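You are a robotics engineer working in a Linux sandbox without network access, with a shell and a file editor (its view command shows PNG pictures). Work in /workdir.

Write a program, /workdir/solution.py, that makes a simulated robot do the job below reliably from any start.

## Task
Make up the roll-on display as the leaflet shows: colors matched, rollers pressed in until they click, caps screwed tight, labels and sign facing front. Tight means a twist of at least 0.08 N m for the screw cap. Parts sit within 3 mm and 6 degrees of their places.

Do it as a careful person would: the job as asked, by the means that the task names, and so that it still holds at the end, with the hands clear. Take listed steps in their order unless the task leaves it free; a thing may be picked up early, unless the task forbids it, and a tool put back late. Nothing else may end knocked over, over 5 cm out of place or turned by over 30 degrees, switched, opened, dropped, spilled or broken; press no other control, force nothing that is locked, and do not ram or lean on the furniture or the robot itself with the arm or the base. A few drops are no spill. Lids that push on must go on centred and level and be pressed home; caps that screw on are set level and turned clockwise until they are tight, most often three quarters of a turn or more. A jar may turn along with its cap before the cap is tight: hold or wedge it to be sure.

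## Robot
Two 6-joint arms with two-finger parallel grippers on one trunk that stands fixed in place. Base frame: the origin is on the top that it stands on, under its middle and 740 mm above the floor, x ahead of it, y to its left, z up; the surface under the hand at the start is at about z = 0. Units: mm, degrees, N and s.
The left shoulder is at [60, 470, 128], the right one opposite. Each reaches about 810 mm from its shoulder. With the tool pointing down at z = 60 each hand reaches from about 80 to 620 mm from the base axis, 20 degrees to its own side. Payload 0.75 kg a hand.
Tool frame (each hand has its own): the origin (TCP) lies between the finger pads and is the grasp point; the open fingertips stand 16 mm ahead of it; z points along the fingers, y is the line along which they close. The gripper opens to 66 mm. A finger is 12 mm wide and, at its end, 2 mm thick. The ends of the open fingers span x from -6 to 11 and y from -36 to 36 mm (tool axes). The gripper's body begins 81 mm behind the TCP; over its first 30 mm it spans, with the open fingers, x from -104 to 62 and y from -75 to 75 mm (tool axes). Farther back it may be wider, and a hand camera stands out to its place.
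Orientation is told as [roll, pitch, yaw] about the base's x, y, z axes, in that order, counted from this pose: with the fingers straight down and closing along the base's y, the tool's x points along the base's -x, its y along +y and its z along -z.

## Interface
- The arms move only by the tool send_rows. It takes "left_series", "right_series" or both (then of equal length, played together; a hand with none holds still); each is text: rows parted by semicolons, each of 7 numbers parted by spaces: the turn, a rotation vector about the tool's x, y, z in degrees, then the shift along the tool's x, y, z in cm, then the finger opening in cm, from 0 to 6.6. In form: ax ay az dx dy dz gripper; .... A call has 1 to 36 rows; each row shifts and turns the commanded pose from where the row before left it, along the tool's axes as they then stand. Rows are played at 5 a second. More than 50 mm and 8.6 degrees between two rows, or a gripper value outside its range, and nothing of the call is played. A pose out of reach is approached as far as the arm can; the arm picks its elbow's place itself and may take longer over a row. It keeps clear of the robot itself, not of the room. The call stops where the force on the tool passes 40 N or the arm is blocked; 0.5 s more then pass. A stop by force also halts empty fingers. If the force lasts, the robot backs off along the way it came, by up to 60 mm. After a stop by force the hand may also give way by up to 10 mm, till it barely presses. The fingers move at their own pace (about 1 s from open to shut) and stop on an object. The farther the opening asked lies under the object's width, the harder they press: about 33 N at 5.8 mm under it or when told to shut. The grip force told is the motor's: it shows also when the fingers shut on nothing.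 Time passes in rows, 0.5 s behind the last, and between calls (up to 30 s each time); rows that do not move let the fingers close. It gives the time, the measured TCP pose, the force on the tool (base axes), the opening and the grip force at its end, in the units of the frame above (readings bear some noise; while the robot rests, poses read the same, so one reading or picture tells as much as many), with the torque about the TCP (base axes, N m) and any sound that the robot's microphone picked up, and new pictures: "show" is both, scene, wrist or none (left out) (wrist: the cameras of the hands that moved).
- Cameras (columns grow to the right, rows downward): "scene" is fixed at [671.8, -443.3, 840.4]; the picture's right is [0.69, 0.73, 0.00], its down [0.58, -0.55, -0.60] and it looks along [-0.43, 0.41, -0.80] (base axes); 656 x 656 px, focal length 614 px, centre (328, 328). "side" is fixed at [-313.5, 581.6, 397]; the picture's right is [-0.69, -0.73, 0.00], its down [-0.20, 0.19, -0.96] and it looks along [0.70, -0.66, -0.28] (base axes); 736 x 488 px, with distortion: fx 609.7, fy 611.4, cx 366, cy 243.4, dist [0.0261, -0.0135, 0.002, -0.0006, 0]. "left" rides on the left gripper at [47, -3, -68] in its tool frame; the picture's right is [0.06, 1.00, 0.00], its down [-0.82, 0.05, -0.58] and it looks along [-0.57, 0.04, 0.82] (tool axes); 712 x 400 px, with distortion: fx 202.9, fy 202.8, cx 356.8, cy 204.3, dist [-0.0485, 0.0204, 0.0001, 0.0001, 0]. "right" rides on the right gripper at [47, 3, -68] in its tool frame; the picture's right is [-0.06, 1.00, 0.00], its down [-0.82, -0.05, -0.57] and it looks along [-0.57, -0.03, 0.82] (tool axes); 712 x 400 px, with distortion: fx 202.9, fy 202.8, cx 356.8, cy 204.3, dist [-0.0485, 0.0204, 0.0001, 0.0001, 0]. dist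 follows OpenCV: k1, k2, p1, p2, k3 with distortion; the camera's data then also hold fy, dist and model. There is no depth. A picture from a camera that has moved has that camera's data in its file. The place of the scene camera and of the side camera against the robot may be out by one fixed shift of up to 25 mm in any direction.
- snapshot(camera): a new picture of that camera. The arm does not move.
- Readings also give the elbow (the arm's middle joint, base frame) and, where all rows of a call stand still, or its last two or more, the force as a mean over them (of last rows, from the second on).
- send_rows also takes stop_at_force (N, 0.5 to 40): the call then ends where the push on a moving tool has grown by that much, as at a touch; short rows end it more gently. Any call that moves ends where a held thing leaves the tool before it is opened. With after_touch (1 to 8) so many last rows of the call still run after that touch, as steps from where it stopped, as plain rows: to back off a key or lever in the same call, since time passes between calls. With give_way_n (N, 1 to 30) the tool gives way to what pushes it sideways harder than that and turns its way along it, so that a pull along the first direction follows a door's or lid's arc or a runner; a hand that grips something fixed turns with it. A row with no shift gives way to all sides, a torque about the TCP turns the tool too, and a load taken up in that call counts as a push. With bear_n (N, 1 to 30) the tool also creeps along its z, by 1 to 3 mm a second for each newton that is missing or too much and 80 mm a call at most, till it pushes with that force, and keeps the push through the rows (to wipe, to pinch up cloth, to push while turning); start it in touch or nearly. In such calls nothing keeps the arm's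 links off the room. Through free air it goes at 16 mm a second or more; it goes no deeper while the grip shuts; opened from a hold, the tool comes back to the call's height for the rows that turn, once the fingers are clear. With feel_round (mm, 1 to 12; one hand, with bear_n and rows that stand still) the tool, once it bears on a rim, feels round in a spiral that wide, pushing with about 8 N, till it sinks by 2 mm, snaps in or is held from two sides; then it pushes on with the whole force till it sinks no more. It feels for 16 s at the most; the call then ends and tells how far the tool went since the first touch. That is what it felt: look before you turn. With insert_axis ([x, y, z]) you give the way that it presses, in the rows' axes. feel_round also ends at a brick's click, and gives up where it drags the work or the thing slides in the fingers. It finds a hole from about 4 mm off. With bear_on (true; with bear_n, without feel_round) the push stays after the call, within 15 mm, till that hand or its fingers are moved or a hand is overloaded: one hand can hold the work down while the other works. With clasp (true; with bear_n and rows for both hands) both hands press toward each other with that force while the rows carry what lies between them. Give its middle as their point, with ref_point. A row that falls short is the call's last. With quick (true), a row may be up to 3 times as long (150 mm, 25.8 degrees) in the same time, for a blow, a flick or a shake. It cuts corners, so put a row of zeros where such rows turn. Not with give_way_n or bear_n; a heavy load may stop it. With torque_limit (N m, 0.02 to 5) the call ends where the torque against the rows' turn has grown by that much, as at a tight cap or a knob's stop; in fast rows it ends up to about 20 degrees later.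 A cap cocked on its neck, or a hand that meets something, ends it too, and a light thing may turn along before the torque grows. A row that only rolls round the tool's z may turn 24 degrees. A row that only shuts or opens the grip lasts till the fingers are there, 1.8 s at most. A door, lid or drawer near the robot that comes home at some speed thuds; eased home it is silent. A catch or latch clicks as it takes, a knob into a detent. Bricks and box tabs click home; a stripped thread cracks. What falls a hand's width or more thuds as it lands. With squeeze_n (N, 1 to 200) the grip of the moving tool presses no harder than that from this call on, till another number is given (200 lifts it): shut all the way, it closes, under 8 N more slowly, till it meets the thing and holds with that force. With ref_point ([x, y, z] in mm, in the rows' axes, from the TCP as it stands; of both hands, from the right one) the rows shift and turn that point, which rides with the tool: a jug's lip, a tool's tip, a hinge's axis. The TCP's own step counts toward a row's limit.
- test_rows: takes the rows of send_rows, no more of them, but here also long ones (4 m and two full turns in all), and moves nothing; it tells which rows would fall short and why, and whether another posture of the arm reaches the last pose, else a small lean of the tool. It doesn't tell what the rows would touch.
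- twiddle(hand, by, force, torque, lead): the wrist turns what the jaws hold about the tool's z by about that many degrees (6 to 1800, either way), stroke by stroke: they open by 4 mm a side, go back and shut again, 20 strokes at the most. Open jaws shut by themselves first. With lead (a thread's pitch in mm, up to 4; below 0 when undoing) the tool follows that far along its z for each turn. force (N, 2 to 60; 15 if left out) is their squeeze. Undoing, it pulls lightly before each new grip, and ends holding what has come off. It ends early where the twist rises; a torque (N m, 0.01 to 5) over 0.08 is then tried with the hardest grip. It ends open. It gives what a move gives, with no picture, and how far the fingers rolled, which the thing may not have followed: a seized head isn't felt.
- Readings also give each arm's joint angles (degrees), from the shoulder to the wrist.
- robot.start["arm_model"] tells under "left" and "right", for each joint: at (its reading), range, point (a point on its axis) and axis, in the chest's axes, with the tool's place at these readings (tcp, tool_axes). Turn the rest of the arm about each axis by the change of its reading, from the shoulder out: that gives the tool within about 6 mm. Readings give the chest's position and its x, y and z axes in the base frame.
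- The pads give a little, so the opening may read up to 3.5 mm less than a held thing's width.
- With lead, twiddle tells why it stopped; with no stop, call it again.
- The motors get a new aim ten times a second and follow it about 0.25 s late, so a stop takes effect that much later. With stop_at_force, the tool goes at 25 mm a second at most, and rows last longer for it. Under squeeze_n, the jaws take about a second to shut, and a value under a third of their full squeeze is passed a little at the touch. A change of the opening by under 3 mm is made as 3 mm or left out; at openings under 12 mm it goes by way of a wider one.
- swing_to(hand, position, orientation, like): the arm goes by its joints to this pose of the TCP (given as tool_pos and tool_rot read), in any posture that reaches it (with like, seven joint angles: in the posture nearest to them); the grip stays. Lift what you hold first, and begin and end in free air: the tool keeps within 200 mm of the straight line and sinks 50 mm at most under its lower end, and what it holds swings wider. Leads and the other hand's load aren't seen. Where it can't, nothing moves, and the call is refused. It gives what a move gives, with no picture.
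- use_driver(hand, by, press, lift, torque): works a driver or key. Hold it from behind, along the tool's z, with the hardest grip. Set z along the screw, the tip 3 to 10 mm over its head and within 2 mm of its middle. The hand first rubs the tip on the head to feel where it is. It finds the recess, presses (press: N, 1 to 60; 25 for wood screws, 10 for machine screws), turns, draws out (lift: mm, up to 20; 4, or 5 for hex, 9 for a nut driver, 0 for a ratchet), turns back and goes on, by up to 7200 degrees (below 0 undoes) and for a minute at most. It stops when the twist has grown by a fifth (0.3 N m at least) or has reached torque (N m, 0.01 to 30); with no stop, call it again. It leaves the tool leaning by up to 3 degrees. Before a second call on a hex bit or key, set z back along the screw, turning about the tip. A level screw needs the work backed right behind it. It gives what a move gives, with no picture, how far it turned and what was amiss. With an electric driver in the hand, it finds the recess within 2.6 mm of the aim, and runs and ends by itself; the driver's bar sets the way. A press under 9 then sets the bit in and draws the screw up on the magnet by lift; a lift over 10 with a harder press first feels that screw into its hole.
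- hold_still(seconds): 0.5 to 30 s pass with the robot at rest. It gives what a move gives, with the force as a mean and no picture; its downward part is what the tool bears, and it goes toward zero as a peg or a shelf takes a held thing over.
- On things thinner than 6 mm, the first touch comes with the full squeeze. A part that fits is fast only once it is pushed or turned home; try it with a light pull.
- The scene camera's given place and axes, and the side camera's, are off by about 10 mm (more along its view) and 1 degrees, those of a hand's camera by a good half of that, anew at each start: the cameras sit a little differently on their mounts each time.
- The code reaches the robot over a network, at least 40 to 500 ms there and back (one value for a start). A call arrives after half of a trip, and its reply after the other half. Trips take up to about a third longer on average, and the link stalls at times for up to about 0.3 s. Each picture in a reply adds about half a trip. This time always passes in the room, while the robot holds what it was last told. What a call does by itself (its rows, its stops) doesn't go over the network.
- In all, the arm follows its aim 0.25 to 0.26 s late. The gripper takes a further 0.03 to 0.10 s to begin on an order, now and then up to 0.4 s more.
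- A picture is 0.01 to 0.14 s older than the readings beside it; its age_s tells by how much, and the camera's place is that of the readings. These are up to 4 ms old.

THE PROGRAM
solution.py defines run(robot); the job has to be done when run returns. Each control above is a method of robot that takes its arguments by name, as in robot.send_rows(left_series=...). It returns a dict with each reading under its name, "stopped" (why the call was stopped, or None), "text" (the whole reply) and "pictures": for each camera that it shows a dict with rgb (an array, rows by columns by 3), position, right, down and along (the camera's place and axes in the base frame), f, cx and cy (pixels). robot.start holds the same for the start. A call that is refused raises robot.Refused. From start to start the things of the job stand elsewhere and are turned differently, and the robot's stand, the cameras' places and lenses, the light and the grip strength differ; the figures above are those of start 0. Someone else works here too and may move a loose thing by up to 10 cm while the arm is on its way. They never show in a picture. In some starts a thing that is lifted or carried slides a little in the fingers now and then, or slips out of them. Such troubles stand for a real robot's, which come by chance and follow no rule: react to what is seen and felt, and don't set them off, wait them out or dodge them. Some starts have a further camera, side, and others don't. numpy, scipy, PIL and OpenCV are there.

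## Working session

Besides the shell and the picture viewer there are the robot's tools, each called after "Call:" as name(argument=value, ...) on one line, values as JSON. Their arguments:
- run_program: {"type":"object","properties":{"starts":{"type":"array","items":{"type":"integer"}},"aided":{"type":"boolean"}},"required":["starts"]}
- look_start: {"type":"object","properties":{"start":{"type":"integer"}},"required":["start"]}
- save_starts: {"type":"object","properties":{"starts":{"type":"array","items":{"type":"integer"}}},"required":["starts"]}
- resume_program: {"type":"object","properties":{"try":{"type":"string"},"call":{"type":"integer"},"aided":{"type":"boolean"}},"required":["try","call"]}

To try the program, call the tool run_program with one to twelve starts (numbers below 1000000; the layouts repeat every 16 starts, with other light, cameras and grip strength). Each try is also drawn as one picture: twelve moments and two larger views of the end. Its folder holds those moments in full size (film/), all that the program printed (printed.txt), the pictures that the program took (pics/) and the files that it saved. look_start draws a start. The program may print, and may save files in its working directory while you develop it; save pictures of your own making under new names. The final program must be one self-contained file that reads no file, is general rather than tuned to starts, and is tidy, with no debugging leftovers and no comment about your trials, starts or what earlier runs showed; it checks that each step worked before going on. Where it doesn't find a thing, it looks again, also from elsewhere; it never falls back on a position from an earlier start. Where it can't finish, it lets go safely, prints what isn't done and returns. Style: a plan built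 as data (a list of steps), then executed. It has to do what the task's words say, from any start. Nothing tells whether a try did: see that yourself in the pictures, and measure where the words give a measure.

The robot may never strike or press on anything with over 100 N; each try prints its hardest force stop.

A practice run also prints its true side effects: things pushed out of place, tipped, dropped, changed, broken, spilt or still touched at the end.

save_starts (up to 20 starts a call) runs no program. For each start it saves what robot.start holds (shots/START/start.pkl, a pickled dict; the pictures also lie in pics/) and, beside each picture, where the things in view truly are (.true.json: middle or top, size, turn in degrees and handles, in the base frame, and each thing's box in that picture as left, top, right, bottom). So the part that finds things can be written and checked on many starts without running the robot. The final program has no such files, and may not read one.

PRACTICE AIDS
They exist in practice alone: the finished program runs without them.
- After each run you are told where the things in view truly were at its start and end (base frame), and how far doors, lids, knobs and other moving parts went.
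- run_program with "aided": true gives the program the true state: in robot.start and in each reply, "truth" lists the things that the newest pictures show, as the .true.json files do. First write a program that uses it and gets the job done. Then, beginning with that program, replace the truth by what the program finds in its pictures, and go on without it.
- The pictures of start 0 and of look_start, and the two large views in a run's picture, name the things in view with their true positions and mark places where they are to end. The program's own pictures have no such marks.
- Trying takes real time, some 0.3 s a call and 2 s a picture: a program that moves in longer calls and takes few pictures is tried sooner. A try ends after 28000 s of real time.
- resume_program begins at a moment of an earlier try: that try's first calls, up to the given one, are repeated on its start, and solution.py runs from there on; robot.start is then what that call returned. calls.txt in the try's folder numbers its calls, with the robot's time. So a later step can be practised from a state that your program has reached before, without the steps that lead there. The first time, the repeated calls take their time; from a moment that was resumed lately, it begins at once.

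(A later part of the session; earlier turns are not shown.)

```bash
cd /workdir && wc -l src/*.py exp/*.py && cat src/10_base.py src/20_view.py
```

```text
   154 src/10_base.py
   293 src/20_view.py
   307 src/30_parts.py
   110 src/35_fixtures.py
   144 src/40_arm.py
    89 src/50_room.py
   311 src/60_scene.py
   350 src/70_handling.py
    62 src/80_job.py
    49 exp/e1.py
    43 exp/e2.py
    17 exp/e3.py
     8 exp/e4.py
     4 exp/g.py
    34 exp/head.py
     2 exp/r2.py
     5 exp/res.py
  1982 total
"""Make up the roll-on display: bottles, roller plugs, caps and sign, in the leaflet's order.

Everything is found with the two hand cameras. The rack and the robot's own fingers serve to
calibrate cameras and joints. The job is a list of steps (PLAN), each with its own check.
Lengths are in mm, angles in radians unless a name or comment says degrees.
"""
import itertools

import cv2
import numpy as np
from scipy.spatial.transform import Rotation

DEG = np.pi / 180
X, Y, Z = np.eye(3)


class Trouble(Exception):
    """A step did not go as planned."""


# ---------------------------------------------------------------------------- geometry

def rot(vector):
    vector = np.array(vector, float)
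    return Rotation.from_rotvec(vector.reshape(-1, 3)).as_matrix().reshape(vector.shape + (3,))


def pose(turn=np.eye(3), place=(0, 0, 0)):
    turn, place = np.asarray(turn, float), np.asarray(place, float)
    T = np.zeros(np.broadcast_shapes(turn.shape[:-2], place.shape[:-1]) + (4, 4))
    T[..., :3, :3], T[..., :3, 3], T[..., 3, 3] = turn, place, 1
    return T


def shift(x=0.0, y=0.0, z=0.0):
    return pose(place=(x, y, z))


def spin(axis, angle):
    return pose(rot(np.multiply.outer(angle, axis)))


def standing(x, y, yaw=0.0, z=0.0):
    return pose(rot(Z * yaw), (x, y, z))


def inv(T):
    return np.linalg.inv(T)


def exp6(v):
    return pose(rot(v[..., :3]), v[..., 3:6])


def log6(T):
    return np.concatenate([Rotation.from_matrix(T[..., :3, :3]).as_rotvec(), T[..., :3, 3]], -1)


def apply(T, points):
    return np.asarray(points, float) @ np.swapaxes(T[..., :3, :3], -1, -2) + (
        T[:3, 3] if T.ndim == 2 else T[..., None, :3, 3])


def norm(v):
    return np.linalg.norm(v, axis=-1)


def unit(v):
    return v / (norm(v)[..., None] + 1e-12)


def dot(a, b):
    return (a * b).sum(-1)


def angle_between(a, b):
    return np.arccos(np.clip(dot(unit(a), unit(b)), -1, 1))


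def yaw_of(T):
    return np.arctan2(T[1, 0], T[0, 0])


def wrap(angle):
    return (angle + np.pi) % (2 * np.pi) - np.pi


def solve(misfit, start, scale, soft=1.0, rounds=6):
    """Robust Gauss-Newton: the best values, their misfit and their information matrix."""
    v, steps = np.array(start, float), np.diag(np.asarray(scale, float) * 1e-3)
    for _ in range(rounds):
        r = misfit(v)
        J, change = np.stack([misfit(v + step) - r for step in steps], 1) * 1e3, np.zeros(len(v))
        for _ in range(6):
            weighted = J / np.sqrt(1 + ((r + J @ change) / soft) ** 2)[:, None]
            change = -np.linalg.solve(weighted.T @ J + 1e-6 * np.eye(len(v)), weighted.T @ r)
        v += change * scale
        if np.abs(change).max() < .02:
            break
    return v, misfit(v), weighted.T @ J / np.outer(scale, scale)


POSE_SCALE = np.array([.01] * 3 + [1.0] * 3)


# ---------------------------------------------------------------------------- kinematics

AXES = np.array([Z, Y, Y, Z, Y, Z])
LINKS = np.array([[0, 0, 0], [0, 0, 0], [59.55, 0, 300], [0, 0, 200], [0, 0, 100], [0, 0, 104.75]])
FLANGE, WRIST, FOREARM = 95.0, 199.75, 300.0
UPPER_ARM, CRANK = np.hypot(59.55, 300), np.arctan2(59.55, 300)
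JOINT_LOW = np.array([-150, -90, 21, -165, -92, -171]) * DEG
JOINT_HIGH = np.array([150, 66, 168, 165, 120, 171]) * DEG
FINGERS_DOWN = np.diag([-1.0, 1.0, -1.0])


def link_frames(shoulder, q):
    """Frames of the six links and of the tool, for one set of joint angles or many."""
    T, frames = pose(place=shoulder), []
    for j in range(6):
        T = T @ pose(rot(q[..., j, None] * AXES[j]), LINKS[j])
        frames.append(T)
    return np.stack(frames + [T @ shift(z=FLANGE)], -3)


def jacobian(frames):
    axes = np.einsum('jab,jb->ja', frames[:6, :3, :3], AXES)
    return np.vstack([axes.T, np.cross(axes, frames[6, :3, 3] - frames[:6, :3, 3]).T])


def joint_angles(shoulder, T, near=None):
    """Elbow-up joint angles for tool poses; NaN where the wrist is out of reach."""
    wrist = T[..., :3, 3] - WRIST * T[..., :3, 2] - shoulder
    waist, out = np.arctan2(wrist[..., 1], wrist[..., 0]), norm(wrist[..., :2])
    cosine = (dot(wrist, wrist) - UPPER_ARM ** 2 - FOREARM ** 2) / (2 * UPPER_ARM * FOREARM)
    bend = np.arccos(np.clip(cosine, -1, 1))
    lean = np.arctan2(out, wrist[..., 2]) - np.arctan2(
        FOREARM * np.sin(bend), UPPER_ARM + FOREARM * np.cos(bend))
    M = (spin(Y, -lean - bend) @ spin(Z, -waist) @ T)[..., :3, :3]
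    roll = np.arctan2(M[..., 1, 2], M[..., 0, 2])
    side = np.where(np.cos(roll - (0 if near is None else near[..., 3])) < 0, -1, 1)
    q = np.stack([waist, lean - CRANK, bend + CRANK,
                  np.arctan2(side * M[..., 1, 2], side * M[..., 0, 2]),
                  side * np.arccos(np.clip(M[..., 2, 2], -1, 1)),
                  np.arctan2(side * M[..., 2, 1], -side * M[..., 2, 0])], -1)
    if near is not None:
        q = near + wrap(q - near)
    return np.where((np.abs(cosine) <= 1)[..., None], q, np.nan)


def tool_pose(place, yaw=0.0, tilt=0.0, roll=0.0):
    """Fingers down, turned by yaw; tilt swings the fingertips away from the camera's side."""
    return pose(rot(Z * yaw) @ rot(-Y * tilt) @ rot(X * roll) @ FINGERS_DOWN, place)


# ---------------------------------------------------------------------------- pictures

COLORS = ('lavender', 'rose', 'orange', 'lemon', 'mint', 'juniper')
DARK, PALE, OTHER, HIDDEN = 6, 7, -1, -2
LINEAR = (255 * (np.arange(256) / 255) ** 2.2).astype(np.float32)
FINGER_OUTLINES = (
    [(8.4, 0, 16.6), (8.4, 2.3, 16.6), (-1.6, 0, 16.6), (19, 24, -36), (-29, 7.5, -60), (0, 24, -58)],
    [(31, 6.5, -45), (31, 22, -45), (32, 7, -56), (32, 24, -56), (-29, 7.5, -60), (19, 24, -36),
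     (-29, 9, -85), (28, 24, -80)])


def color_classes(rgb):
    """For each pixel an index into COLORS, or DARK, PALE or OTHER, judged against the wood."""
    image = cv2.GaussianBlur(np.float32(rgb), (3, 3), .6)
    red, green, blue = cv2.split(image)
    hue, saturation, value = cv2.split(cv2.cvtColor(image, cv2.COLOR_RGB2HSV))
    chroma = saturation * value
    wood = (hue > 22) & (hue < 50) & (value > 110) & (chroma > 35) & (chroma < 115) & (saturation > .27)
    wood_chroma, wood_value = (np.median(chroma[wood]), np.median(value[wood])) if wood.sum() > 3000 else (75, 165)
    warm = chroma > np.minimum(.62 * value + 9, wood_chroma + 32)
    return np.select([(hue > 245) & (hue <= 295) & (chroma > 10 + .12 * value),
                      (hue > 295) & (hue < 357) & (chroma > 20) & (value > 70),
                      (hue > 8) & (hue <= 42) & warm & (value > 85),
                      (hue > 42) & (hue < 72) & (warm | ((green - blue > 72) & (red < green + 12))) & (value > 60),
                      (hue > 85) & (hue < 170) & (chroma > 10 + .1 * value),
                      (hue > 200) & (hue <= 245) & (chroma > 12 + .2 * value),
                      value < .45 * wood_value,
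                      saturation < .6 * wood_chroma / wood_value], range(8), OTHER).astype(np.int8)


class View:
    """A hand camera's picture, with the joint readings and the finger opening at its time."""

    def __init__(self, arm, picture):
        self.arm, self.q, self.opening = arm, arm.q.copy(), arm.opening
        self.rgb = np.ascontiguousarray(picture['rgb'], np.uint8)
        self.size = np.array(self.rgb.shape[1::-1])
        self.focal = np.array([picture['f'], picture.get('fy', picture['f'])])
        self.centre = np.array([picture['cx'], picture['cy']]) - .5
        self.distortion = np.array(picture.get('dist', np.zeros(5)), float)
        self.linear, self.raw_classes = LINEAR[self.rgb], color_classes(self.rgb)
        self.update()

    def update(self):
        self.tool = self.arm.fk(self.q)
        self.camera = self.tool @ self.arm.mount
        self.eye = self.camera[:3, 3]
        self.classes = np.where(self.finger_mask(), HIDDEN, self.raw_classes).astype(np.int16)

    def hide(self, corners, color):
        """Count a color as unseen within the outline of some points."""
        if ((corners - self.eye) @ self.camera[:3, 2]).min() > 15:
            mask = np.zeros(self.classes.shape, np.uint8)
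            cv2.fillConvexPoly(mask, cv2.convexHull(np.int32(np.clip(self.project(corners), -3000, 3000))), 1)
            self.classes[(mask > 0) & (self.classes == color)] = HIDDEN

    def distort(self, m):
        k1, k2, p1, p2, k3 = self.distortion
        x, y = m[..., 0], m[..., 1]
        r2 = np.minimum(x * x + y * y, 9)
        gain = 1 + r2 * (k1 + r2 * (k2 + r2 * k3))
        return np.stack([x * gain + 2 * p1 * x * y + p2 * (r2 + 2 * x * x),
                         y * gain + p1 * (r2 + 2 * y * y) + 2 * p2 * x * y], -1)

    def project(self, points, camera=None):
        camera = self.camera if camera is None else camera
        local = (points - camera[:3, 3]) @ camera[:3, :3]
        slope = np.clip(local[..., :2] / np.maximum(local[..., 2:], 1e-3), -20, 20)
        return self.distort(slope) * self.focal + self.centre

    def rays(self, pixels):
        seen = (np.asarray(pixels, float) - self.centre) / self.focal
        m = seen.copy()
        for _ in range(15):
            m += .6 * (seen - self.distort(m))
        return np.concatenate([m, np.ones_like(m[..., :1])], -1) @ self.camera[:3, :3].T

    def on_plane(self, pixels, height):
        rays = self.rays(pixels)
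        return self.eye + rays * ((height - self.eye[2]) / np.minimum(rays[..., 2:], -1e-3))

    def finger_mask(self):
        mask = np.zeros(self.rgb.shape[:2], np.uint8)
        for outline, side in itertools.product(FINGER_OUTLINES, (1, -1)):
            points = (np.array(outline) + Y * self.opening / 2) * [1, side, 1]
            pairs = np.linspace(points[:, None], points[None], 6).reshape(-1, 3)
            pixels = np.clip(self.project(pairs, self.arm.mount), -3000, 3000)
            cv2.fillConvexPoly(mask, cv2.convexHull(np.int32(np.round(pixels))), 1)
        return cv2.dilate(mask, np.ones((5, 5), np.uint8))

    def inside(self, pixels, margin=4):
        return ((pixels > margin) & (pixels < self.size - 1 - margin)).all(-1)

    def sample(self, image, pixels, method=cv2.INTER_LINEAR):
        grid = np.float32(pixels).reshape(len(pixels), -1, 2)
        values = cv2.remap(image, grid, None, method, borderMode=cv2.BORDER_REPLICATE)
        return values.reshape(pixels.shape[:-1] + image.shape[2:])

    def colors_at(self, pixels):
        return self.sample(self.rgb, pixels).astype(float)

    def classes_at(self, pixels):
        return np.where(self.inside(pixels, 1), self.sample(self.classes, pixels, cv2.INTER_NEAREST), HIDDEN)

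    def classes_of(self, points):
        ahead = (points - self.eye) @ self.camera[:3, 2] > 20
        return np.where(ahead, self.classes_at(self.project(points)), HIDDEN)

    def normals(self, points, along, outward, camera=None):
        """Pixels of edge points, their outward normals, and how wide a mm outward shows."""
        pixels = self.project(points, camera)
        normals = unit(self.project(points + along, camera) - pixels)[:, ::-1] * [-1, 1]
        width = dot(self.project(points + outward, camera) - pixels, normals)
        return pixels, normals * np.where(width < 0, -1, 1)[:, None], np.abs(width)

    def find_edges(self, pixels, normals, reach, sign):
        """Strongest step along each normal, in linear light; sign +1 asks for brighter outside."""
        steps = np.arange(-reach - 1, reach + 1.01, .5)
        profile = self.sample(self.linear, pixels[:, None] + normals[:, None] * steps[:, None],
                              cv2.INTER_CUBIC)
        change, steps = profile[:, 4:] - profile[:, :-4], steps[2:-2]
        strength = norm(change) * (change.sum(-1) * np.reshape(sign, (-1, 1)) >= 0)
        best = np.clip((strength * (1 - .3 * (steps / reach) ** 2)).argmax(1), 1, len(steps) - 2)
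        a, b, c = (strength[np.arange(len(pixels)), best + k] for k in (-1, 0, 1))
        offset = steps[best] + .5 * np.clip(.5 * (a - c) / np.minimum(a - 2 * b + c, -1e-6), -1, 1)
        return pixels + normals * offset[:, None], b * ((b >= a) & (b >= c))


def edge_points(edges):
    """Points along straight edges (start, end, count, more fields): places, directions, fields."""
    rows = [(np.add(a, np.subtract(b, a) * (.1 + .8 * (k + .5) / n)), unit(np.subtract(b, a)), *rest)
            for a, b, n, *rest in edges for k in range(n)]
    return [np.array(column) for column in zip(*rows)]


# ---------------------------------------------------------------------------- calibration

# The rack's frame: on the table under the middle of the row of pockets, x to the rear.
RACK_TOP, RACK_FRONT, RACK_BACK, RACK_HALF = 30.0, -36.3, 58.0, 176.0
POCKET_Y = (2.5 - np.arange(6)) * 58.0
PATCH_X, SLOT_X, STRIP_X = -27.0, 44.3, -126.0
POCKET_FLOOR, POCKET_HALF, STRIP_TOP = 8.0, 16.0, 12.0
FLOORS = (0.0, POCKET_FLOOR, STRIP_TOP, RACK_TOP)
HOLE, NAME, BODY = 10, 11, 12


def rack_edges():
    """Color patches, pockets, slot, name labels and body: edge, outward, kind, side it faces."""
    edges = []

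    def rectangle(middle, a, b, counts, kind, facing=None):
        for (u, v), n in zip(((a, b), (b, a)), counts):
            for s in (1, -1):
                edges.append((middle + s * u - v, middle + s * u + v, n, s * unit(u), kind,
                              -s * unit(u) if facing is None else facing))

    for i, y in enumerate(POCKET_Y):
        rectangle(np.array([PATCH_X, y, RACK_TOP]), 7 * X, 22 * Y, (8, 4), i, Z)
        rectangle(np.array([0, y, RACK_TOP]), 17.1 * X, 17.1 * Y, (4, 4), HOLE)
        rectangle(np.array([RACK_FRONT, y, 15.75]), 7.95 * Z, 24 * Y, (4, 2), NAME, -X)
    rectangle(np.array([SLOT_X, 0, RACK_TOP]), 4.4 * X, 57.1 * Y, (10, 2), HOLE)
    for z, side in ((RACK_TOP, -1), (0, 1)):
        for x, out in ((RACK_BACK, X), (RACK_FRONT, -X)):
            edges.append(((x, -RACK_HALF, z), (x, RACK_HALF, z), 30, out, BODY, side * out))
        for s, (a, b, n) in itertools.product((1, -1), ((RACK_FRONT, -20, 3), (20, RACK_BACK, 6))):
            edges.append(((a, s * RACK_HALF, z), (b, s * RACK_HALF, z), n, s * Y, BODY, side * s * Y))
    return edge_points(edges)


RACK_EDGES = rack_edges()


def finger_edges(opening):
    """The straight outline edges of both fingers, in the tool's frame."""
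    lines = (((8.42, 2.28, 16), (15.58, 17.40, -19), 14, (1, .3, 1)),
             ((-2.2, 0.02, 15), (-24.8, 6.41, -48), 14, (0, -1, 0)),
             ((8, -.1, 16.64), (-1.3, -.1, 16.64), 5, (0, -1, 1)))
    return edge_points([(np.add(a, Y * opening / 2) * m, np.add(b, Y * opening / 2) * m, n, out * m)
                        for m in np.array([[1, 1, 1], [1, -1, 1]]) for a, b, n, out in lines])


def measure_fingers(view, reach):
    points, along, outward = finger_edges(view.opening)
    pixels, normals, _ = view.normals(points, along, outward, view.arm.mount)
    found, strength = view.find_edges(pixels, normals, reach, 1)
    inner, outer = view.colors_at(found - 2.5 * normals), view.colors_at(found + 2.5 * normals)
    good = (inner.max(1) < 85) & (np.ptp(inner, axis=1) < 25) & (outer.max(1) > 115) & (strength > 12)
    return points[good], found[good], normals[good]


def measure_rack(view, camera, reach):
    points, along, outward, kind, facing = RACK_EDGES
    pixels, normals, width = view.normals(points, along, outward, camera)
    to_eye = camera[:3, 3] - points
    found, strength = view.find_edges(pixels, normals, reach, np.where((kind < 6) | (kind == NAME), -1, 1))
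    inner, outer = view.colors_at(found - 2.5 * normals), view.colors_at(found + 2.5 * normals)

    def brown(c):
        return (c[:, 0] > c[:, 2] * 1.15 + 3) & (c[:, 0] > c[:, 1] * 1.12) & (c[:, 0] < 170)

    good = np.select(
        [kind == HOLE, kind == NAME, kind == BODY],
        [brown(outer) & (outer[:, 0] > 45) & (inner[:, 0] < .7 * outer[:, 0]),
         brown(outer) & (inner[:, 2] > np.maximum(60, .6 * inner[:, 0])) & (width > .5),
         brown(inner) & (outer[:, 0] > 1.3 * inner[:, 0]) & (outer[:, 0] > 1.2 * outer[:, 2])
         & (outer[:, 0] < 1.4 * outer[:, 1])],
        brown(outer) & (view.classes_at(found - 2.5 * normals) == kind))
    good &= (view.inside(pixels, 6) & (view.classes_at(found) != HIDDEN) & (dot(to_eye, facing) > 0) & (-to_eye @ camera[:3, 2] > 30)
             & (width > .35) & (strength > 3))
    return points[good], found[good], normals[good]


def spot_rack(view):
    """Rough rack pose and camera pose in the rack's frame, from the row of color patches."""
    patches = []
    for i in range(6):
        count, labels, stats, _ = cv2.connectedComponentsWithStats(np.uint8(view.classes == i))
        for k in np.flatnonzero(stats[1:, 4] >= 25) + 1:
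            points = view.on_plane(np.argwhere(labels == k)[:, ::-1], RACK_TOP)
            middle, sides, _ = cv2.minAreaRect(np.float32(points[:, :2]))
            if 34 < max(sides) < 56 and 8 < min(sides) < 22:
                patches.append((i, np.array(middle)))
    row = []
    for (i, a), (j, b) in itertools.combinations(patches, 2):
        step = (a - b) / max(j - i, 1)
        if j > i and abs(norm(step) / 58 - 1) < .2:
            row = max(row, [(k, c) for k, c in patches if norm(c - a + (k - i) * step) < 9], key=len)
    if len(row) < 3:
        return None
    model = np.array([[PATCH_X, POCKET_Y[k], RACK_TOP] for k, _ in row])
    seen = np.array([[*c, RACK_TOP] for _, c in row])
    rack = spin(Z, np.arctan2(seen[-1, 0] - seen[0, 0], seen[0, 1] - seen[-1, 1]))
    rack[:3, 3] = seen.mean(0) - apply(rack, model.mean(0))
    camera, pixels = inv(rack) @ view.camera, view.project(seen)
    change = solve(lambda v: np.r_[(view.project(model, camera @ exp6(v)) - pixels).ravel(),
                                   v[:3] / .04, v[3:] / 10], np.zeros(6), POSE_SCALE, 3)[0]
    return rack, camera @ exp6(change)


def camera_from_rack(view, camera, reaches):
    """Camera pose in the rack's frame from the rack's edges, with the root of its weight."""
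    for reach in reaches:
        points, found, normals = measure_rack(view, camera, reach)
        if len(points) < 40:
            return None
        change, errors, information = solve(
            lambda v: np.r_[dot(view.project(points, camera @ exp6(v)) - found, normals),
                            v[:3] / .05, v[3:] / 10], np.zeros(6), POSE_SCALE, .3, 2)
        camera = camera @ exp6(change)
    if len(points) < 100 or np.median(np.abs(errors)) > .35:
        return None
    spread = np.linalg.inv(information) * .3 ** 2 + np.diag([.05 * DEG] * 3 + [.15] * 3) ** 2
    return camera, np.linalg.cholesky(np.linalg.inv(spread)).T


def fit_mount(arm, views):
    """First guess of the camera's place on the hand, from the fingers alone."""
    for reach in (24, 14, 8, 4):
        seen = [(view, *measure_fingers(view, reach)) for view in views]
        change = solve(
            lambda v: np.concatenate([dot(view.project(p, arm.nominal_mount @ exp6(v)) - found, n)
                                      for view, p, found, n in seen] + [v[:3] / .005, v[3:] / 4]),
            log6(inv(arm.nominal_mount) @ arm.mount), POSE_SCALE, 1, 2)[0]
        arm.mount = arm.nominal_mount @ exp6(change)


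def calibrate(arms, rack, sightings, finger_views):
    """Fit the rack's pose, and each arm's camera mount and joint offsets, to what was seen."""
    fingers = [(view, *measure_fingers(view, 3)) for view in finger_views]
    spread = np.array([.02] * 3 + [6] * 3 + [.03] * 6)

    def misfit(v):
        rack, out = standing(*v[:3]), []
        for arm, p in zip(arms, v[3:].reshape(-1, 12)):
            mount = arm.nominal_mount @ exp6(p[:6])
            own = [s for s in sightings if s[0].arm is arm]
            if own:
                q, cameras, weights = map(np.array, zip(*[(s[0].q, *s[1:]) for s in own]))
                errors = log6(inv(rack @ cameras) @ link_frames(arm.shoulder, q + p[6:])[:, 6] @ mount)
                out.append((weights @ errors[..., None]).ravel())
            out += [dot(view.project(points, mount) - found, normals) / .4
                    for view, points, found, normals in fingers if view.arm is arm]
            out.append(p / spread)
        return np.concatenate(out)

    start = np.concatenate([[*rack[:2, 3], yaw_of(rack)]]
                           + [np.r_[log6(inv(a.nominal_mount) @ a.mount), a.offsets] for a in arms])
    best = solve(misfit, start, np.r_[1, 1, .01, np.tile(np.r_[POSE_SCALE, [.01] * 6], len(arms))], rounds=12)[0]
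    for arm, p in zip(arms, best[3:].reshape(-1, 12)):
        arm.mount, arm.offsets = arm.nominal_mount @ exp6(p[:6]), p[6:]
    return standing(*best[:3])
```

```bash
cd /workdir && cat src/30_parts.py src/35_fixtures.py
```

```text
# ---------------------------------------------------------------------------- shapes of the parts
# A part's frame lies in the middle of its foot, z up as it stands in the display, its front to -x.

class Turned:
    """A round part whose colored body is a stack of cylinders (radius, bottom, top)."""

    def __init__(self, stack, height, ball=None):
        self.stack, self.height, self.ball = np.array(stack, float), height, ball
        self.radius = self.stack[:, 0].max()
        self.colored_middle = self.stack[-1, 2] / 2

    @staticmethod
    def ring(count):
        angles = np.arange(count) * 2 * np.pi / count
        return np.stack([np.cos(angles), np.sin(angles), 0 * angles], 1)

    def faces(self, eye):
        return [np.vstack([self.ring(12) * r + Z * z for z in (low, high)]) for r, low, high in self.stack]

    def covers(self, eye):
        """What is not colored and lies in front of the colored body."""
        if not self.ball or eye[2] < self.height - self.ball:
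            return []
        return [np.vstack([self.ring(10) * self.ball * np.cos(a) + Z * (self.height - self.ball * (1 - np.sin(a)))
                           for a in (.2, .7, 1.2)])]

    def hits(self, eye, points):
        rays, hit = points - eye, False
        a, b = dot(rays[:, :2], rays[:, :2]) + 1e-9, rays[:, :2] @ eye[:2]
        for r, *heights in self.stack:
            square = b * b - a * (eye[:2] @ eye[:2] - r * r)
            root = np.sqrt(np.abs(square))
            ends = np.sort((np.array(heights)[:, None] - eye[2]) / (rays[:, 2] + 1e-9), 0)
            hit = hit | ((square > 0) & (np.maximum((-b - root) / a, ends[0]) < np.minimum((-b + root) / a, ends[1])))
        return hit

    def outline(self, eye):
        """Points of the colored outline as seen from the eye, with its direction and outward."""
        ring, rows = self.ring(40), []
        for r, low, high in self.stack:
            for z, end in ((low, -1), (high, 1)):
                rows.append((ring * r + Z * z, np.cross(Z, ring), ring * r + Z * end * (high - low) / 2))
            if norm(eye[:2]) > 1.1 * r and high - low > 3:
                heights = np.arange(low + 1.5, high - 1, 1.3)[:, None] * Z
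                for side in (1, -1):
                    out = rot(Z * (np.arctan2(eye[1], eye[0]) + side * np.arccos(r / norm(eye[:2])))) @ X
                    rows.append((heights + out * r, 0 * heights + Z, 0 * heights + out))
        points, along, away = (np.vstack(column) for column in zip(*rows))
        outward = unit(np.cross(along, points - eye))
        outward *= np.sign(dot(outward, away))[:, None]
        seen = ~self.hits(eye, points + .12 * outward)
        if self.ball:
            rays, middle = unit(points - eye), Z * (self.height - self.ball) - eye
            seen &= (norm(np.cross(rays, middle)) > self.ball + .7) | (rays @ middle > norm(points - eye))
        return points[seen], along[seen], outward[seen]


class Bottle:
    """A square bottle with a colored label on each side."""
    height, radius, colored_middle, logo = 76.0, 15.0, 39.0, 46.5
    sides = spin(Z, np.arange(4) * np.pi / 2)
    label = np.array([(-15.1, y, z) for y, z in ((-12.8, 22.2), (12.8, 22.2), (12.8, 55.9), (-12.8, 55.9))])
    edges = edge_points(list(zip(label, np.roll(label, -1, 0), (10, 12, 10, 12), (-Z, Y, Z, -Y))))

    def facing(self, eye, least):
        return [side for side in self.sides if unit(apply(inv(side), eye) - self.label.mean(0))[0] < -least]

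    def faces(self, eye):
        return [apply(side, self.label) for side in self.facing(eye, .1)]

    def covers(self, eye):
        return []

    def outline(self, eye):
        points, along, outward = self.edges
        rows = [(apply(s, points), apply(s, along), apply(s, outward)) for s in self.facing(eye, .17)]
        return [np.vstack(column) for column in zip(*rows, [np.zeros((0, 3))] * 3)]


SHAPES = {'bottle': Bottle(),
          'plug': Turned(((7.45, .45, 9), (9.4, 9, 10.5), (8.72, 10.5, 20.75)), 27, ball=7),
          'cap': Turned(((13.5, .15, 33.95),), 34)}


def resting(kind, x, y, heading, lying, floor=0.0):
    """Pose of a part that stands, or lies with its top toward the heading, centred over (x, y)."""
    shape = SHAPES[kind]
    if not lying:
        return standing(x, y, heading, floor)
    dip = 4 * DEG if kind == 'plug' else 0
    return (standing(x, y, heading, floor + shape.radius - 4 * np.sin(dip)) @ spin(Y, np.pi / 2 + dip)
            @ shift(z=-shape.height / 2))


def middle_of(kind, T):
    return apply(T, Z * SHAPES[kind].height / 2)


def turned_over(kind, T):
    """The pose with the ends of the colored body swapped."""
    return T @ shift(z=2 * SHAPES[kind].colored_middle) @ spin(X, np.pi)


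def is_lying(T):
    return abs(T[2, 2]) < .6


def overlap(view, kind, color, T):
    """How well a pose matches the color in a view (0 to 1), and the pixels that say so."""
    local = apply(inv(T), view.eye)
    if (T[:3, 3] - view.eye) @ view.camera[:3, 2] < 25:
        return 0, 0
    faces = [view.project(apply(T, face)) for face in SHAPES[kind].faces(local)]
    if not faces:
        return 0, 0
    pixels = np.vstack(faces)
    margin = 2 + .15 * np.ptp(pixels, axis=0).min()
    (x0, y0), (x1, y1) = np.int32(np.clip([pixels.min(0) - margin, pixels.max(0) + margin + 1], 0, view.size))
    if x1 <= x0 or y1 <= y0:
        return 0, 0
    classes = view.classes[y0:y1, x0:x1]
    drawn = np.zeros(classes.shape, np.uint8)
    covers = [view.project(apply(T, cover)) for cover in SHAPES[kind].covers(local)]
    for k, face in enumerate(faces + covers):
        corners = face.mean(0) + (face - face.mean(0)) * (1 - .45 / max(norm(face - face.mean(0)).mean(), 1))
        cv2.fillConvexPoly(drawn, cv2.convexHull(np.int32((corners - (x0, y0)) * 16)), int(k < len(faces)), shift=4)
    drawn, seen = (drawn > 0) & (classes != HIDDEN), classes == color
    return (drawn & seen).sum() / max((drawn | seen).sum(), 1), drawn.sum()


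def agreement(views, kind, color, T):
    """Overlap in the better views; a part may be hidden behind another one in the rest."""
    scores = np.array([overlap(view, kind, color, T) for view in views], float).reshape(-1, 2)
    scores = scores[scores[:, 1] >= 25]
    if not len(scores):
        return 0.0
    weights = np.sqrt(scores[:, 1]) * (.15 + scores[:, 0])
    return weights @ scores[:, 0] / (weights.sum() + 1.5)


EDGE_BIAS = .18  # pixels by which a colored outline shows too far in


def measure_outline(view, kind, color, T, reach):
    """Where the part's colored outline is found in a view, within reach mm of the pose."""
    points, along, outward = SHAPES[kind].outline(apply(inv(T), view.eye))
    if len(points):
        camera = inv(T) @ view.camera
        pixels, normals, width = view.normals(points, along, outward, camera)
        span = int(np.clip(reach * np.median(width), 2, 30)) + 3
        steps = np.arange(-span, span + 1.0)
        own = view.classes_at(pixels[:, None] + normals[:, None] * steps[:, None]) == color
        sums = np.cumsum(np.pad(own, ((0, 0), (1, 0))), 1)
        drop = 2 * sums[:, 3:-3] - sums[:, :-6] - sums[:, 6:]
        offsets = steps[3:-2] - .5
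        best = (drop - .9 * np.abs(offsets) / span).argmax(1)
        found, strength = view.find_edges(pixels + normals * offsets[best][:, None], normals, 1.5, 0)
        good = ((drop[np.arange(len(best)), best] >= 2) & (strength > 2) & view.inside(found)
                & (view.classes_at(found + 2 * normals) != HIDDEN) & (view.classes_at(found - 2 * normals) == color))
        return points[good], (found + EDGE_BIAS * normals)[good], normals[good]
    return points, np.zeros((0, 2)), np.zeros((0, 2))


# How far a pose may be off: turns about x, y, z, then shifts along them.
ON_TABLE = np.array([.4 * DEG, .4 * DEG, 25 * DEG, 15, 15, .4])
CLOSE_UP = np.array([.2 * DEG, .2 * DEG, 25 * DEG, 15, 15, .8])
IN_HAND = np.array([.4 * DEG, 4 * DEG, .4 * DEG, 3, .3, 2])


def fit_pose(views, measure, T, frame, spread, reaches=(5, 2.5, 1.2, 1)):
    """Move a pose about a frame, within a spread, till its edges lie on those that are measured.

    Gives the pose and the number of edge points that agree with it.
    """
    def moved(v):
        return frame @ exp6(v) @ inv(frame) @ T

    change, count = np.zeros(6), 0
    for reach in reaches:
        seen = [(view, *measure(view, moved(change), reach)) for view in views]
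        if sum(len(s[1]) for s in seen) < 8:
            return T, 0

        def misfit(v):
            now = moved(v)
            return np.concatenate([dot(view.project(apply(now, points)) - found, normals) / .6
                                   for view, points, found, normals in seen] + [np.repeat(v / spread / 3, 9)])

        change, errors, _ = solve(misfit, change, POSE_SCALE, 1, 2)
        count = (np.abs(errors[:-54]) < 2).sum()
    return moved(change), count


def fit_part(views, kind, color, T, spread=ON_TABLE, frame=None, reaches=(5, 2.5, 1.2, 1)):
    frame = pose(place=middle_of(kind, T)) if frame is None else frame
    return fit_pose(views, lambda view, now, reach: measure_outline(view, kind, color, now, reach),
                    T, frame, spread, reaches)


def best_views(views, kind, color, T, count):
    scores = [np.prod(np.power(overlap(view, kind, color, T), (1, .5))) for view in views]
    return [views[i] for i in np.argsort(scores)[::-1][:count] if scores[i] > 0]


def color_blobs(view, color):
    mask = cv2.morphologyEx(np.uint8(view.classes == color), cv2.MORPH_CLOSE, np.ones((3, 3), np.uint8))
    _, _, stats, middles = cv2.connectedComponentsWithStats(mask)
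    return [(middle, area) for middle, area in zip(middles[1:], stats[1:, 4]) if area >= 20]


def open_views(views, kind, T, ground):
    """The views in which the ground doesn't hide a part."""
    point = apply(T, Z * (SHAPES[kind].colored_middle + 8 * (not is_lying(T))))
    eyes = np.array([view.eye for view in views])
    rays = point + unit(eyes - point)[:, None] * np.arange(3, 60, 3.0)[:, None]
    return [view for view, free in zip(views, (ground(rays) < rays[..., 2]).all(1)) if free]


def guess_poses(views, kind, color, ground, allowed):
    """Rough poses at rest (score, pose, lying, floor) for the blobs of a color, the best first."""
    shape, guesses = SHAPES[kind], []
    for view in views:
        for (pixel, area), lying, floor in itertools.product(color_blobs(view, color), (False, True), FLOORS):
            place = view.on_plane(pixel, floor + (shape.radius if lying else shape.colored_middle))
            if kind == 'bottle':
                place += unit((place - view.eye) * [1, 1, 0]) * (-8 if lying else 12)
            if norm(place - view.eye) < 560 and ground(place) == floor and allowed(place):
                T = resting(kind, *place[:2], np.arctan2(*(place - view.eye)[1::-1]), lying, floor)
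                score, pixels = overlap(view, kind, color, T)
                if score > .15 and .3 < area / pixels < 2.5:
                    guesses.append((np.sqrt(area) * score, T, lying, floor))
    rough = []
    for _, T, lying, floor in sorted(guesses, key=lambda g: -g[0]):
        if not any(lying == way and norm(T[:3, 3] - other[:3, 3]) < 9 for _, other, way, _ in rough):
            rough.append((agreement(open_views(views, kind, T, ground), kind, color, T), T, lying, floor))
    return sorted(rough, key=lambda g: -g[0])


def search_part(views, kind, color, ground, allowed, spread=ON_TABLE):
    """Poses at rest that match the views, as (score, pose), the best first.

    ground(points) is the height of what a part would rest on; allowed(place) limits the search.
    """
    found, tried = [], []
    for rough, T, lying, floor in guess_poses(views, kind, color, ground, allowed):
        place = middle_of(kind, T)
        if len(tried) > 7 or rough < .12:
            break
        if sum(way == lying and norm(place - other) < 25 for other, way in tried) > 1:
            continue
        tried.append((place, lying))
        shown = open_views(views, kind, T, ground)
        near = best_views(shown, kind, color, T, 4)
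        headings = np.arange(0, 360 if lying else 90 if kind == 'bottle' else 1, 22.5) * DEG
        options = sorted((resting(kind, *place[:2], heading, lying, floor) for heading in headings),
                         key=lambda option: -agreement(near, kind, color, option))
        for option in options[:3 if lying else 1]:
            option = fit_part(near, kind, color, option, spread)[0]
            if abs(middle_of(kind, option)[2] - place[2]) < 7:
                found.append((agreement(shown, kind, color, option), option))
    return sorted(found, key=lambda f: -f[0])


def logo_shares(aligned, color):
    """For each side of a bottle, how much of the logo's spot is not colored; NaN if unseen.

    aligned holds views, each with the bottle's pose as it shows it.
    """
    spot = np.array([(-15.1, y, Bottle.logo + z) for y in range(-4, 5) for z in range(-4, 5)], float)
    rim = np.array([(-15.1, y, z) for y in (-10.5, -9, 9, 10.5) for z in np.arange(43, 54, 1.5)])
    sums, weights = np.zeros(4), np.zeros(4)
    for (view, T), k in itertools.product(aligned, range(4)):
        side = T @ Bottle.sides[k]
        eye = apply(inv(side), view.eye) - spot.mean(0)
        inner, outer = view.classes_of(apply(side, spot)), view.classes_of(apply(side, rim))
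        size = -eye[0] / dot(eye, eye) * 13 * view.focal[0]
        if -unit(eye)[0] > .25 and size > 3.5 and (outer == color).mean() > .7 and (inner != HIDDEN).all():
            sums[k] += size ** 2 * (inner != color).mean()
            weights[k] += size ** 2
    return sums / np.where(weights > 0, weights, np.nan)


def neck_evidence(aligned):
    """Above 0 where a lying bottle's broad foot is at the foot of its pose."""
    corners = np.vstack([apply(side, [(-12, -12, z) for z in (5, 8, 11)]) for side in Bottle.sides])
    return sum(sign * (view.classes_of(apply(way, corners)) == DARK).mean()
               for view, T in aligned for sign, way in ((1, T), (-1, turned_over('bottle', T))))


def end_evidence(aligned, kind, color):
    """Above 0 where a lying plug's ball, or a lying cap's closed end, is at the top of its pose."""
    total = 0.0
    for (view, T), sign in itertools.product(aligned, (1, -1)):
        way = T if sign > 0 else turned_over(kind, T)
        eye = apply(inv(way), view.eye)
        size = min(view.focal[0] / norm(eye), 1.6) ** 2
        if kind == 'plug' and unit(eye - Z * 24)[2] > -.35:
            classes = view.classes_of(apply(way, np.vstack([Turned.ring(8) * r + Z * 24 for r in (1, 2.5)])))
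            total += sign * size * (np.isin(classes, (DARK, PALE)).mean() - (classes == color).mean())
        elif kind == 'cap' and unit(eye)[2] < -.35:
            disc = apply(way, np.vstack([Turned.ring(16) * r for r in (3, 6, 9)]))
            rim = apply(way, Turned.ring(24) * 12.4)
            if (view.classes_of(rim) == color).mean() > .6 and (view.classes_of(disc) != HIDDEN).all():
                inner, outer = (view.colors_at(view.project(p)).max(1) for p in (disc, rim))
                total += sign * size * np.clip((.8 - np.percentile(inner, 35) / np.median(outer)) / .15, -1, 1)
    return total


# ---------------------------------------------------------------------------- sign, holder and leaflet

SIGN_BOX = np.array([(-3, -55, 0), (3, 55, 140.0)])
HOLDER_BOX = np.array([(-24, -60, 0), (24, 60, 24.0)])
SIGN_LOGO, LOGO_RADIUS, SIGN_FOOT = np.array([-3, 0, 123.0]), 12.5, 6.0
LEAFLET_LEAN, LEAFLET_HALF, LEAFLET_LENGTH = 25 * DEG, 210.0, 300.0


def class_share(views, points, wanted, farthest=520):
    """For each point, the share of the views that show it in a class."""
    classes = np.array([np.where(norm(points - view.eye) < farthest, view.classes_of(points), HIDDEN)
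                        for view in views])
    return (classes == wanted).sum(0) / ((classes != HIDDEN).sum(0) + .5)


def level_grid(xs, ys, z):
    return np.stack(np.broadcast_arrays(xs[:, None], ys, z), -1).astype(float)


def box_outline(box, eye, spacing=4.0):
    """Points of a box's outline as seen from the eye, with its direction and outward."""
    edges, axes = [], np.eye(3)
    for a, (i, j) in itertools.product(range(3), itertools.product((0, 1), repeat=2)):
        b, c = (a + 1) % 3, (a + 2) % 3
        shown = [(eye[k] - box[side, k]) * (2 * side - 1) > 0 for k, side in ((b, i), (c, j))]
        if shown[0] != shown[1]:
            start, end = (axes[a] * box[k, a] + axes[b] * box[i, b] + axes[c] * box[j, c] for k in (0, 1))
            outward = unit(np.cross(axes[a], start - eye))
            edges.append((start, end, int(norm(end - start) / spacing) + 1,
                          outward * np.sign(outward @ (start - box.mean(0)))))
    return edge_points(edges)


def measure_steps(view, T, edges, reach, dark):
    """Edges found within reach mm: of a dark thing on lighter ground, or of a light plate."""
    points, along, outward = edges
    pixels, normals, width = view.normals(points, along, outward, inv(T) @ view.camera)
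    found, strength = view.find_edges(pixels, normals, np.clip(reach * np.median(width), 2, 25), int(dark))
    inner, outer = view.classes_at(found - 2 * normals), view.classes_at(found + 2.5 * normals)
    good = ((inner == DARK) & (outer != DARK) if dark else inner == OTHER) & (outer != HIDDEN) & (strength > 9)
    good &= view.classes_of(apply(T, points)) != HIDDEN
    return points[good], found[good], normals[good]


def measure_holder(view, T, reach):
    eye = apply(inv(T), view.eye)
    near_half = HOLDER_BOX.copy()
    near_half[int(eye[0] < 0), 0] = 4 * np.sign(eye[0])
    return measure_steps(view, T, box_outline(near_half, eye), reach, True)


def measure_sign(view, T, reach):
    eye = apply(inv(T), view.eye)
    seen = [measure_steps(view, T, box_outline(SIGN_BOX, eye), min(reach, 4), False)]
    if unit(eye - SIGN_LOGO)[0] < -.3:
        ring = Turned.ring(40)[:, [2, 0, 1]]
        seen.append(measure_steps(view, T, (SIGN_LOGO + LOGO_RADIUS * ring, np.cross(X, ring), ring), reach, True))
    return [np.vstack(column) for column in zip(*seen)]


def logo_contrast(views, T):
    """Near 1 where the views show the sign's dark logo on its light front."""
    ring = Turned.ring(20)[:, [2, 0, 1]]
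    facing = [view for view in views if unit(apply(inv(T), view.eye) - SIGN_LOGO)[0] < -.3]
    scores = [0.0]
    for view in facing:
        inner, outer = (view.classes_of(apply(T, SIGN_LOGO + r * ring)) for r in (10, 15))
        scores.append((inner == DARK).mean() + (outer == OTHER).mean() - 1)
    return max(scores)


def fit_sign(views, T, spread, frame):
    return fit_pose(views, measure_sign, T, frame, spread, (8, 4, 2, 1.2))[0]


def find_holder(views, free):
    """Pose of the sign's holder, its front toward the views; None if it isn't seen.

    free(points) tells where it may stand.
    """
    cell, xs, ys = 4.0, np.arange(0, 680, 4.0), np.arange(-620, 620, 4.0)
    grid = level_grid(xs, ys, HOLDER_BOX[1, 2])
    dark = np.float32(class_share(views, grid, DARK))
    offsets, options = level_grid(*[np.arange(-22, 23) * cell] * 2, 0), []
    for yaw in np.arange(-90, 90, 6) * DEG:
        across, along = np.abs(offsets @ rot(Z * yaw)).transpose(2, 0, 1)[:2]
        inner = (across < 10) & (along < 58)
        outer = (across < 50) & (along < 84) & ((across > 36) | (along > 68))
        match = cv2.filter2D(dark, -1, np.float32(inner / inner.sum() - outer / outer.sum())) * free(grid)
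        options.append((match.max(), standing(*grid.reshape(-1, 3)[match.argmax(), :2], yaw)))
    match, T = max(options, key=lambda option: option[0])
    near = sorted((view for view in views if view.classes_of(T[None, :3, 3] + 24 * Z)[0] == DARK),
                  key=lambda view: norm(view.eye - T[:3, 3]))[:5]
    if match < .4 or not near:
        return None
    behind = np.mean([apply(inv(T), view.eye)[0] for view in near]) > 0
    T = T @ spin(Z, np.pi * behind) @ shift(x=14)
    return fit_pose(near, measure_holder, T, T, ON_TABLE * [1, 1, 1, 1, 1, 4], (10, 5, 2, 1.5))[0]


def find_leaflet(views, rack):
    """Frame in the middle of the leaflet's lower edge; None if it isn't seen."""
    xs, ys = np.arange(RACK_BACK + 6, 330, 2.0), np.arange(-460, 460, 4.0)
    pale = np.float32(class_share(views, apply(rack, level_grid(xs, ys, 0)), PALE))
    behind = cv2.blur(pale, (int(2 * LEAFLET_HALF / 4), 9), anchor=(-1, 0), borderType=cv2.BORDER_CONSTANT)
    step = behind[9:] - behind[:-9]
    i, j = np.unravel_index(step.argmax(), step.shape)
    return rack @ shift(xs[i + 9], ys[j]) if step.max() > .25 else None
```

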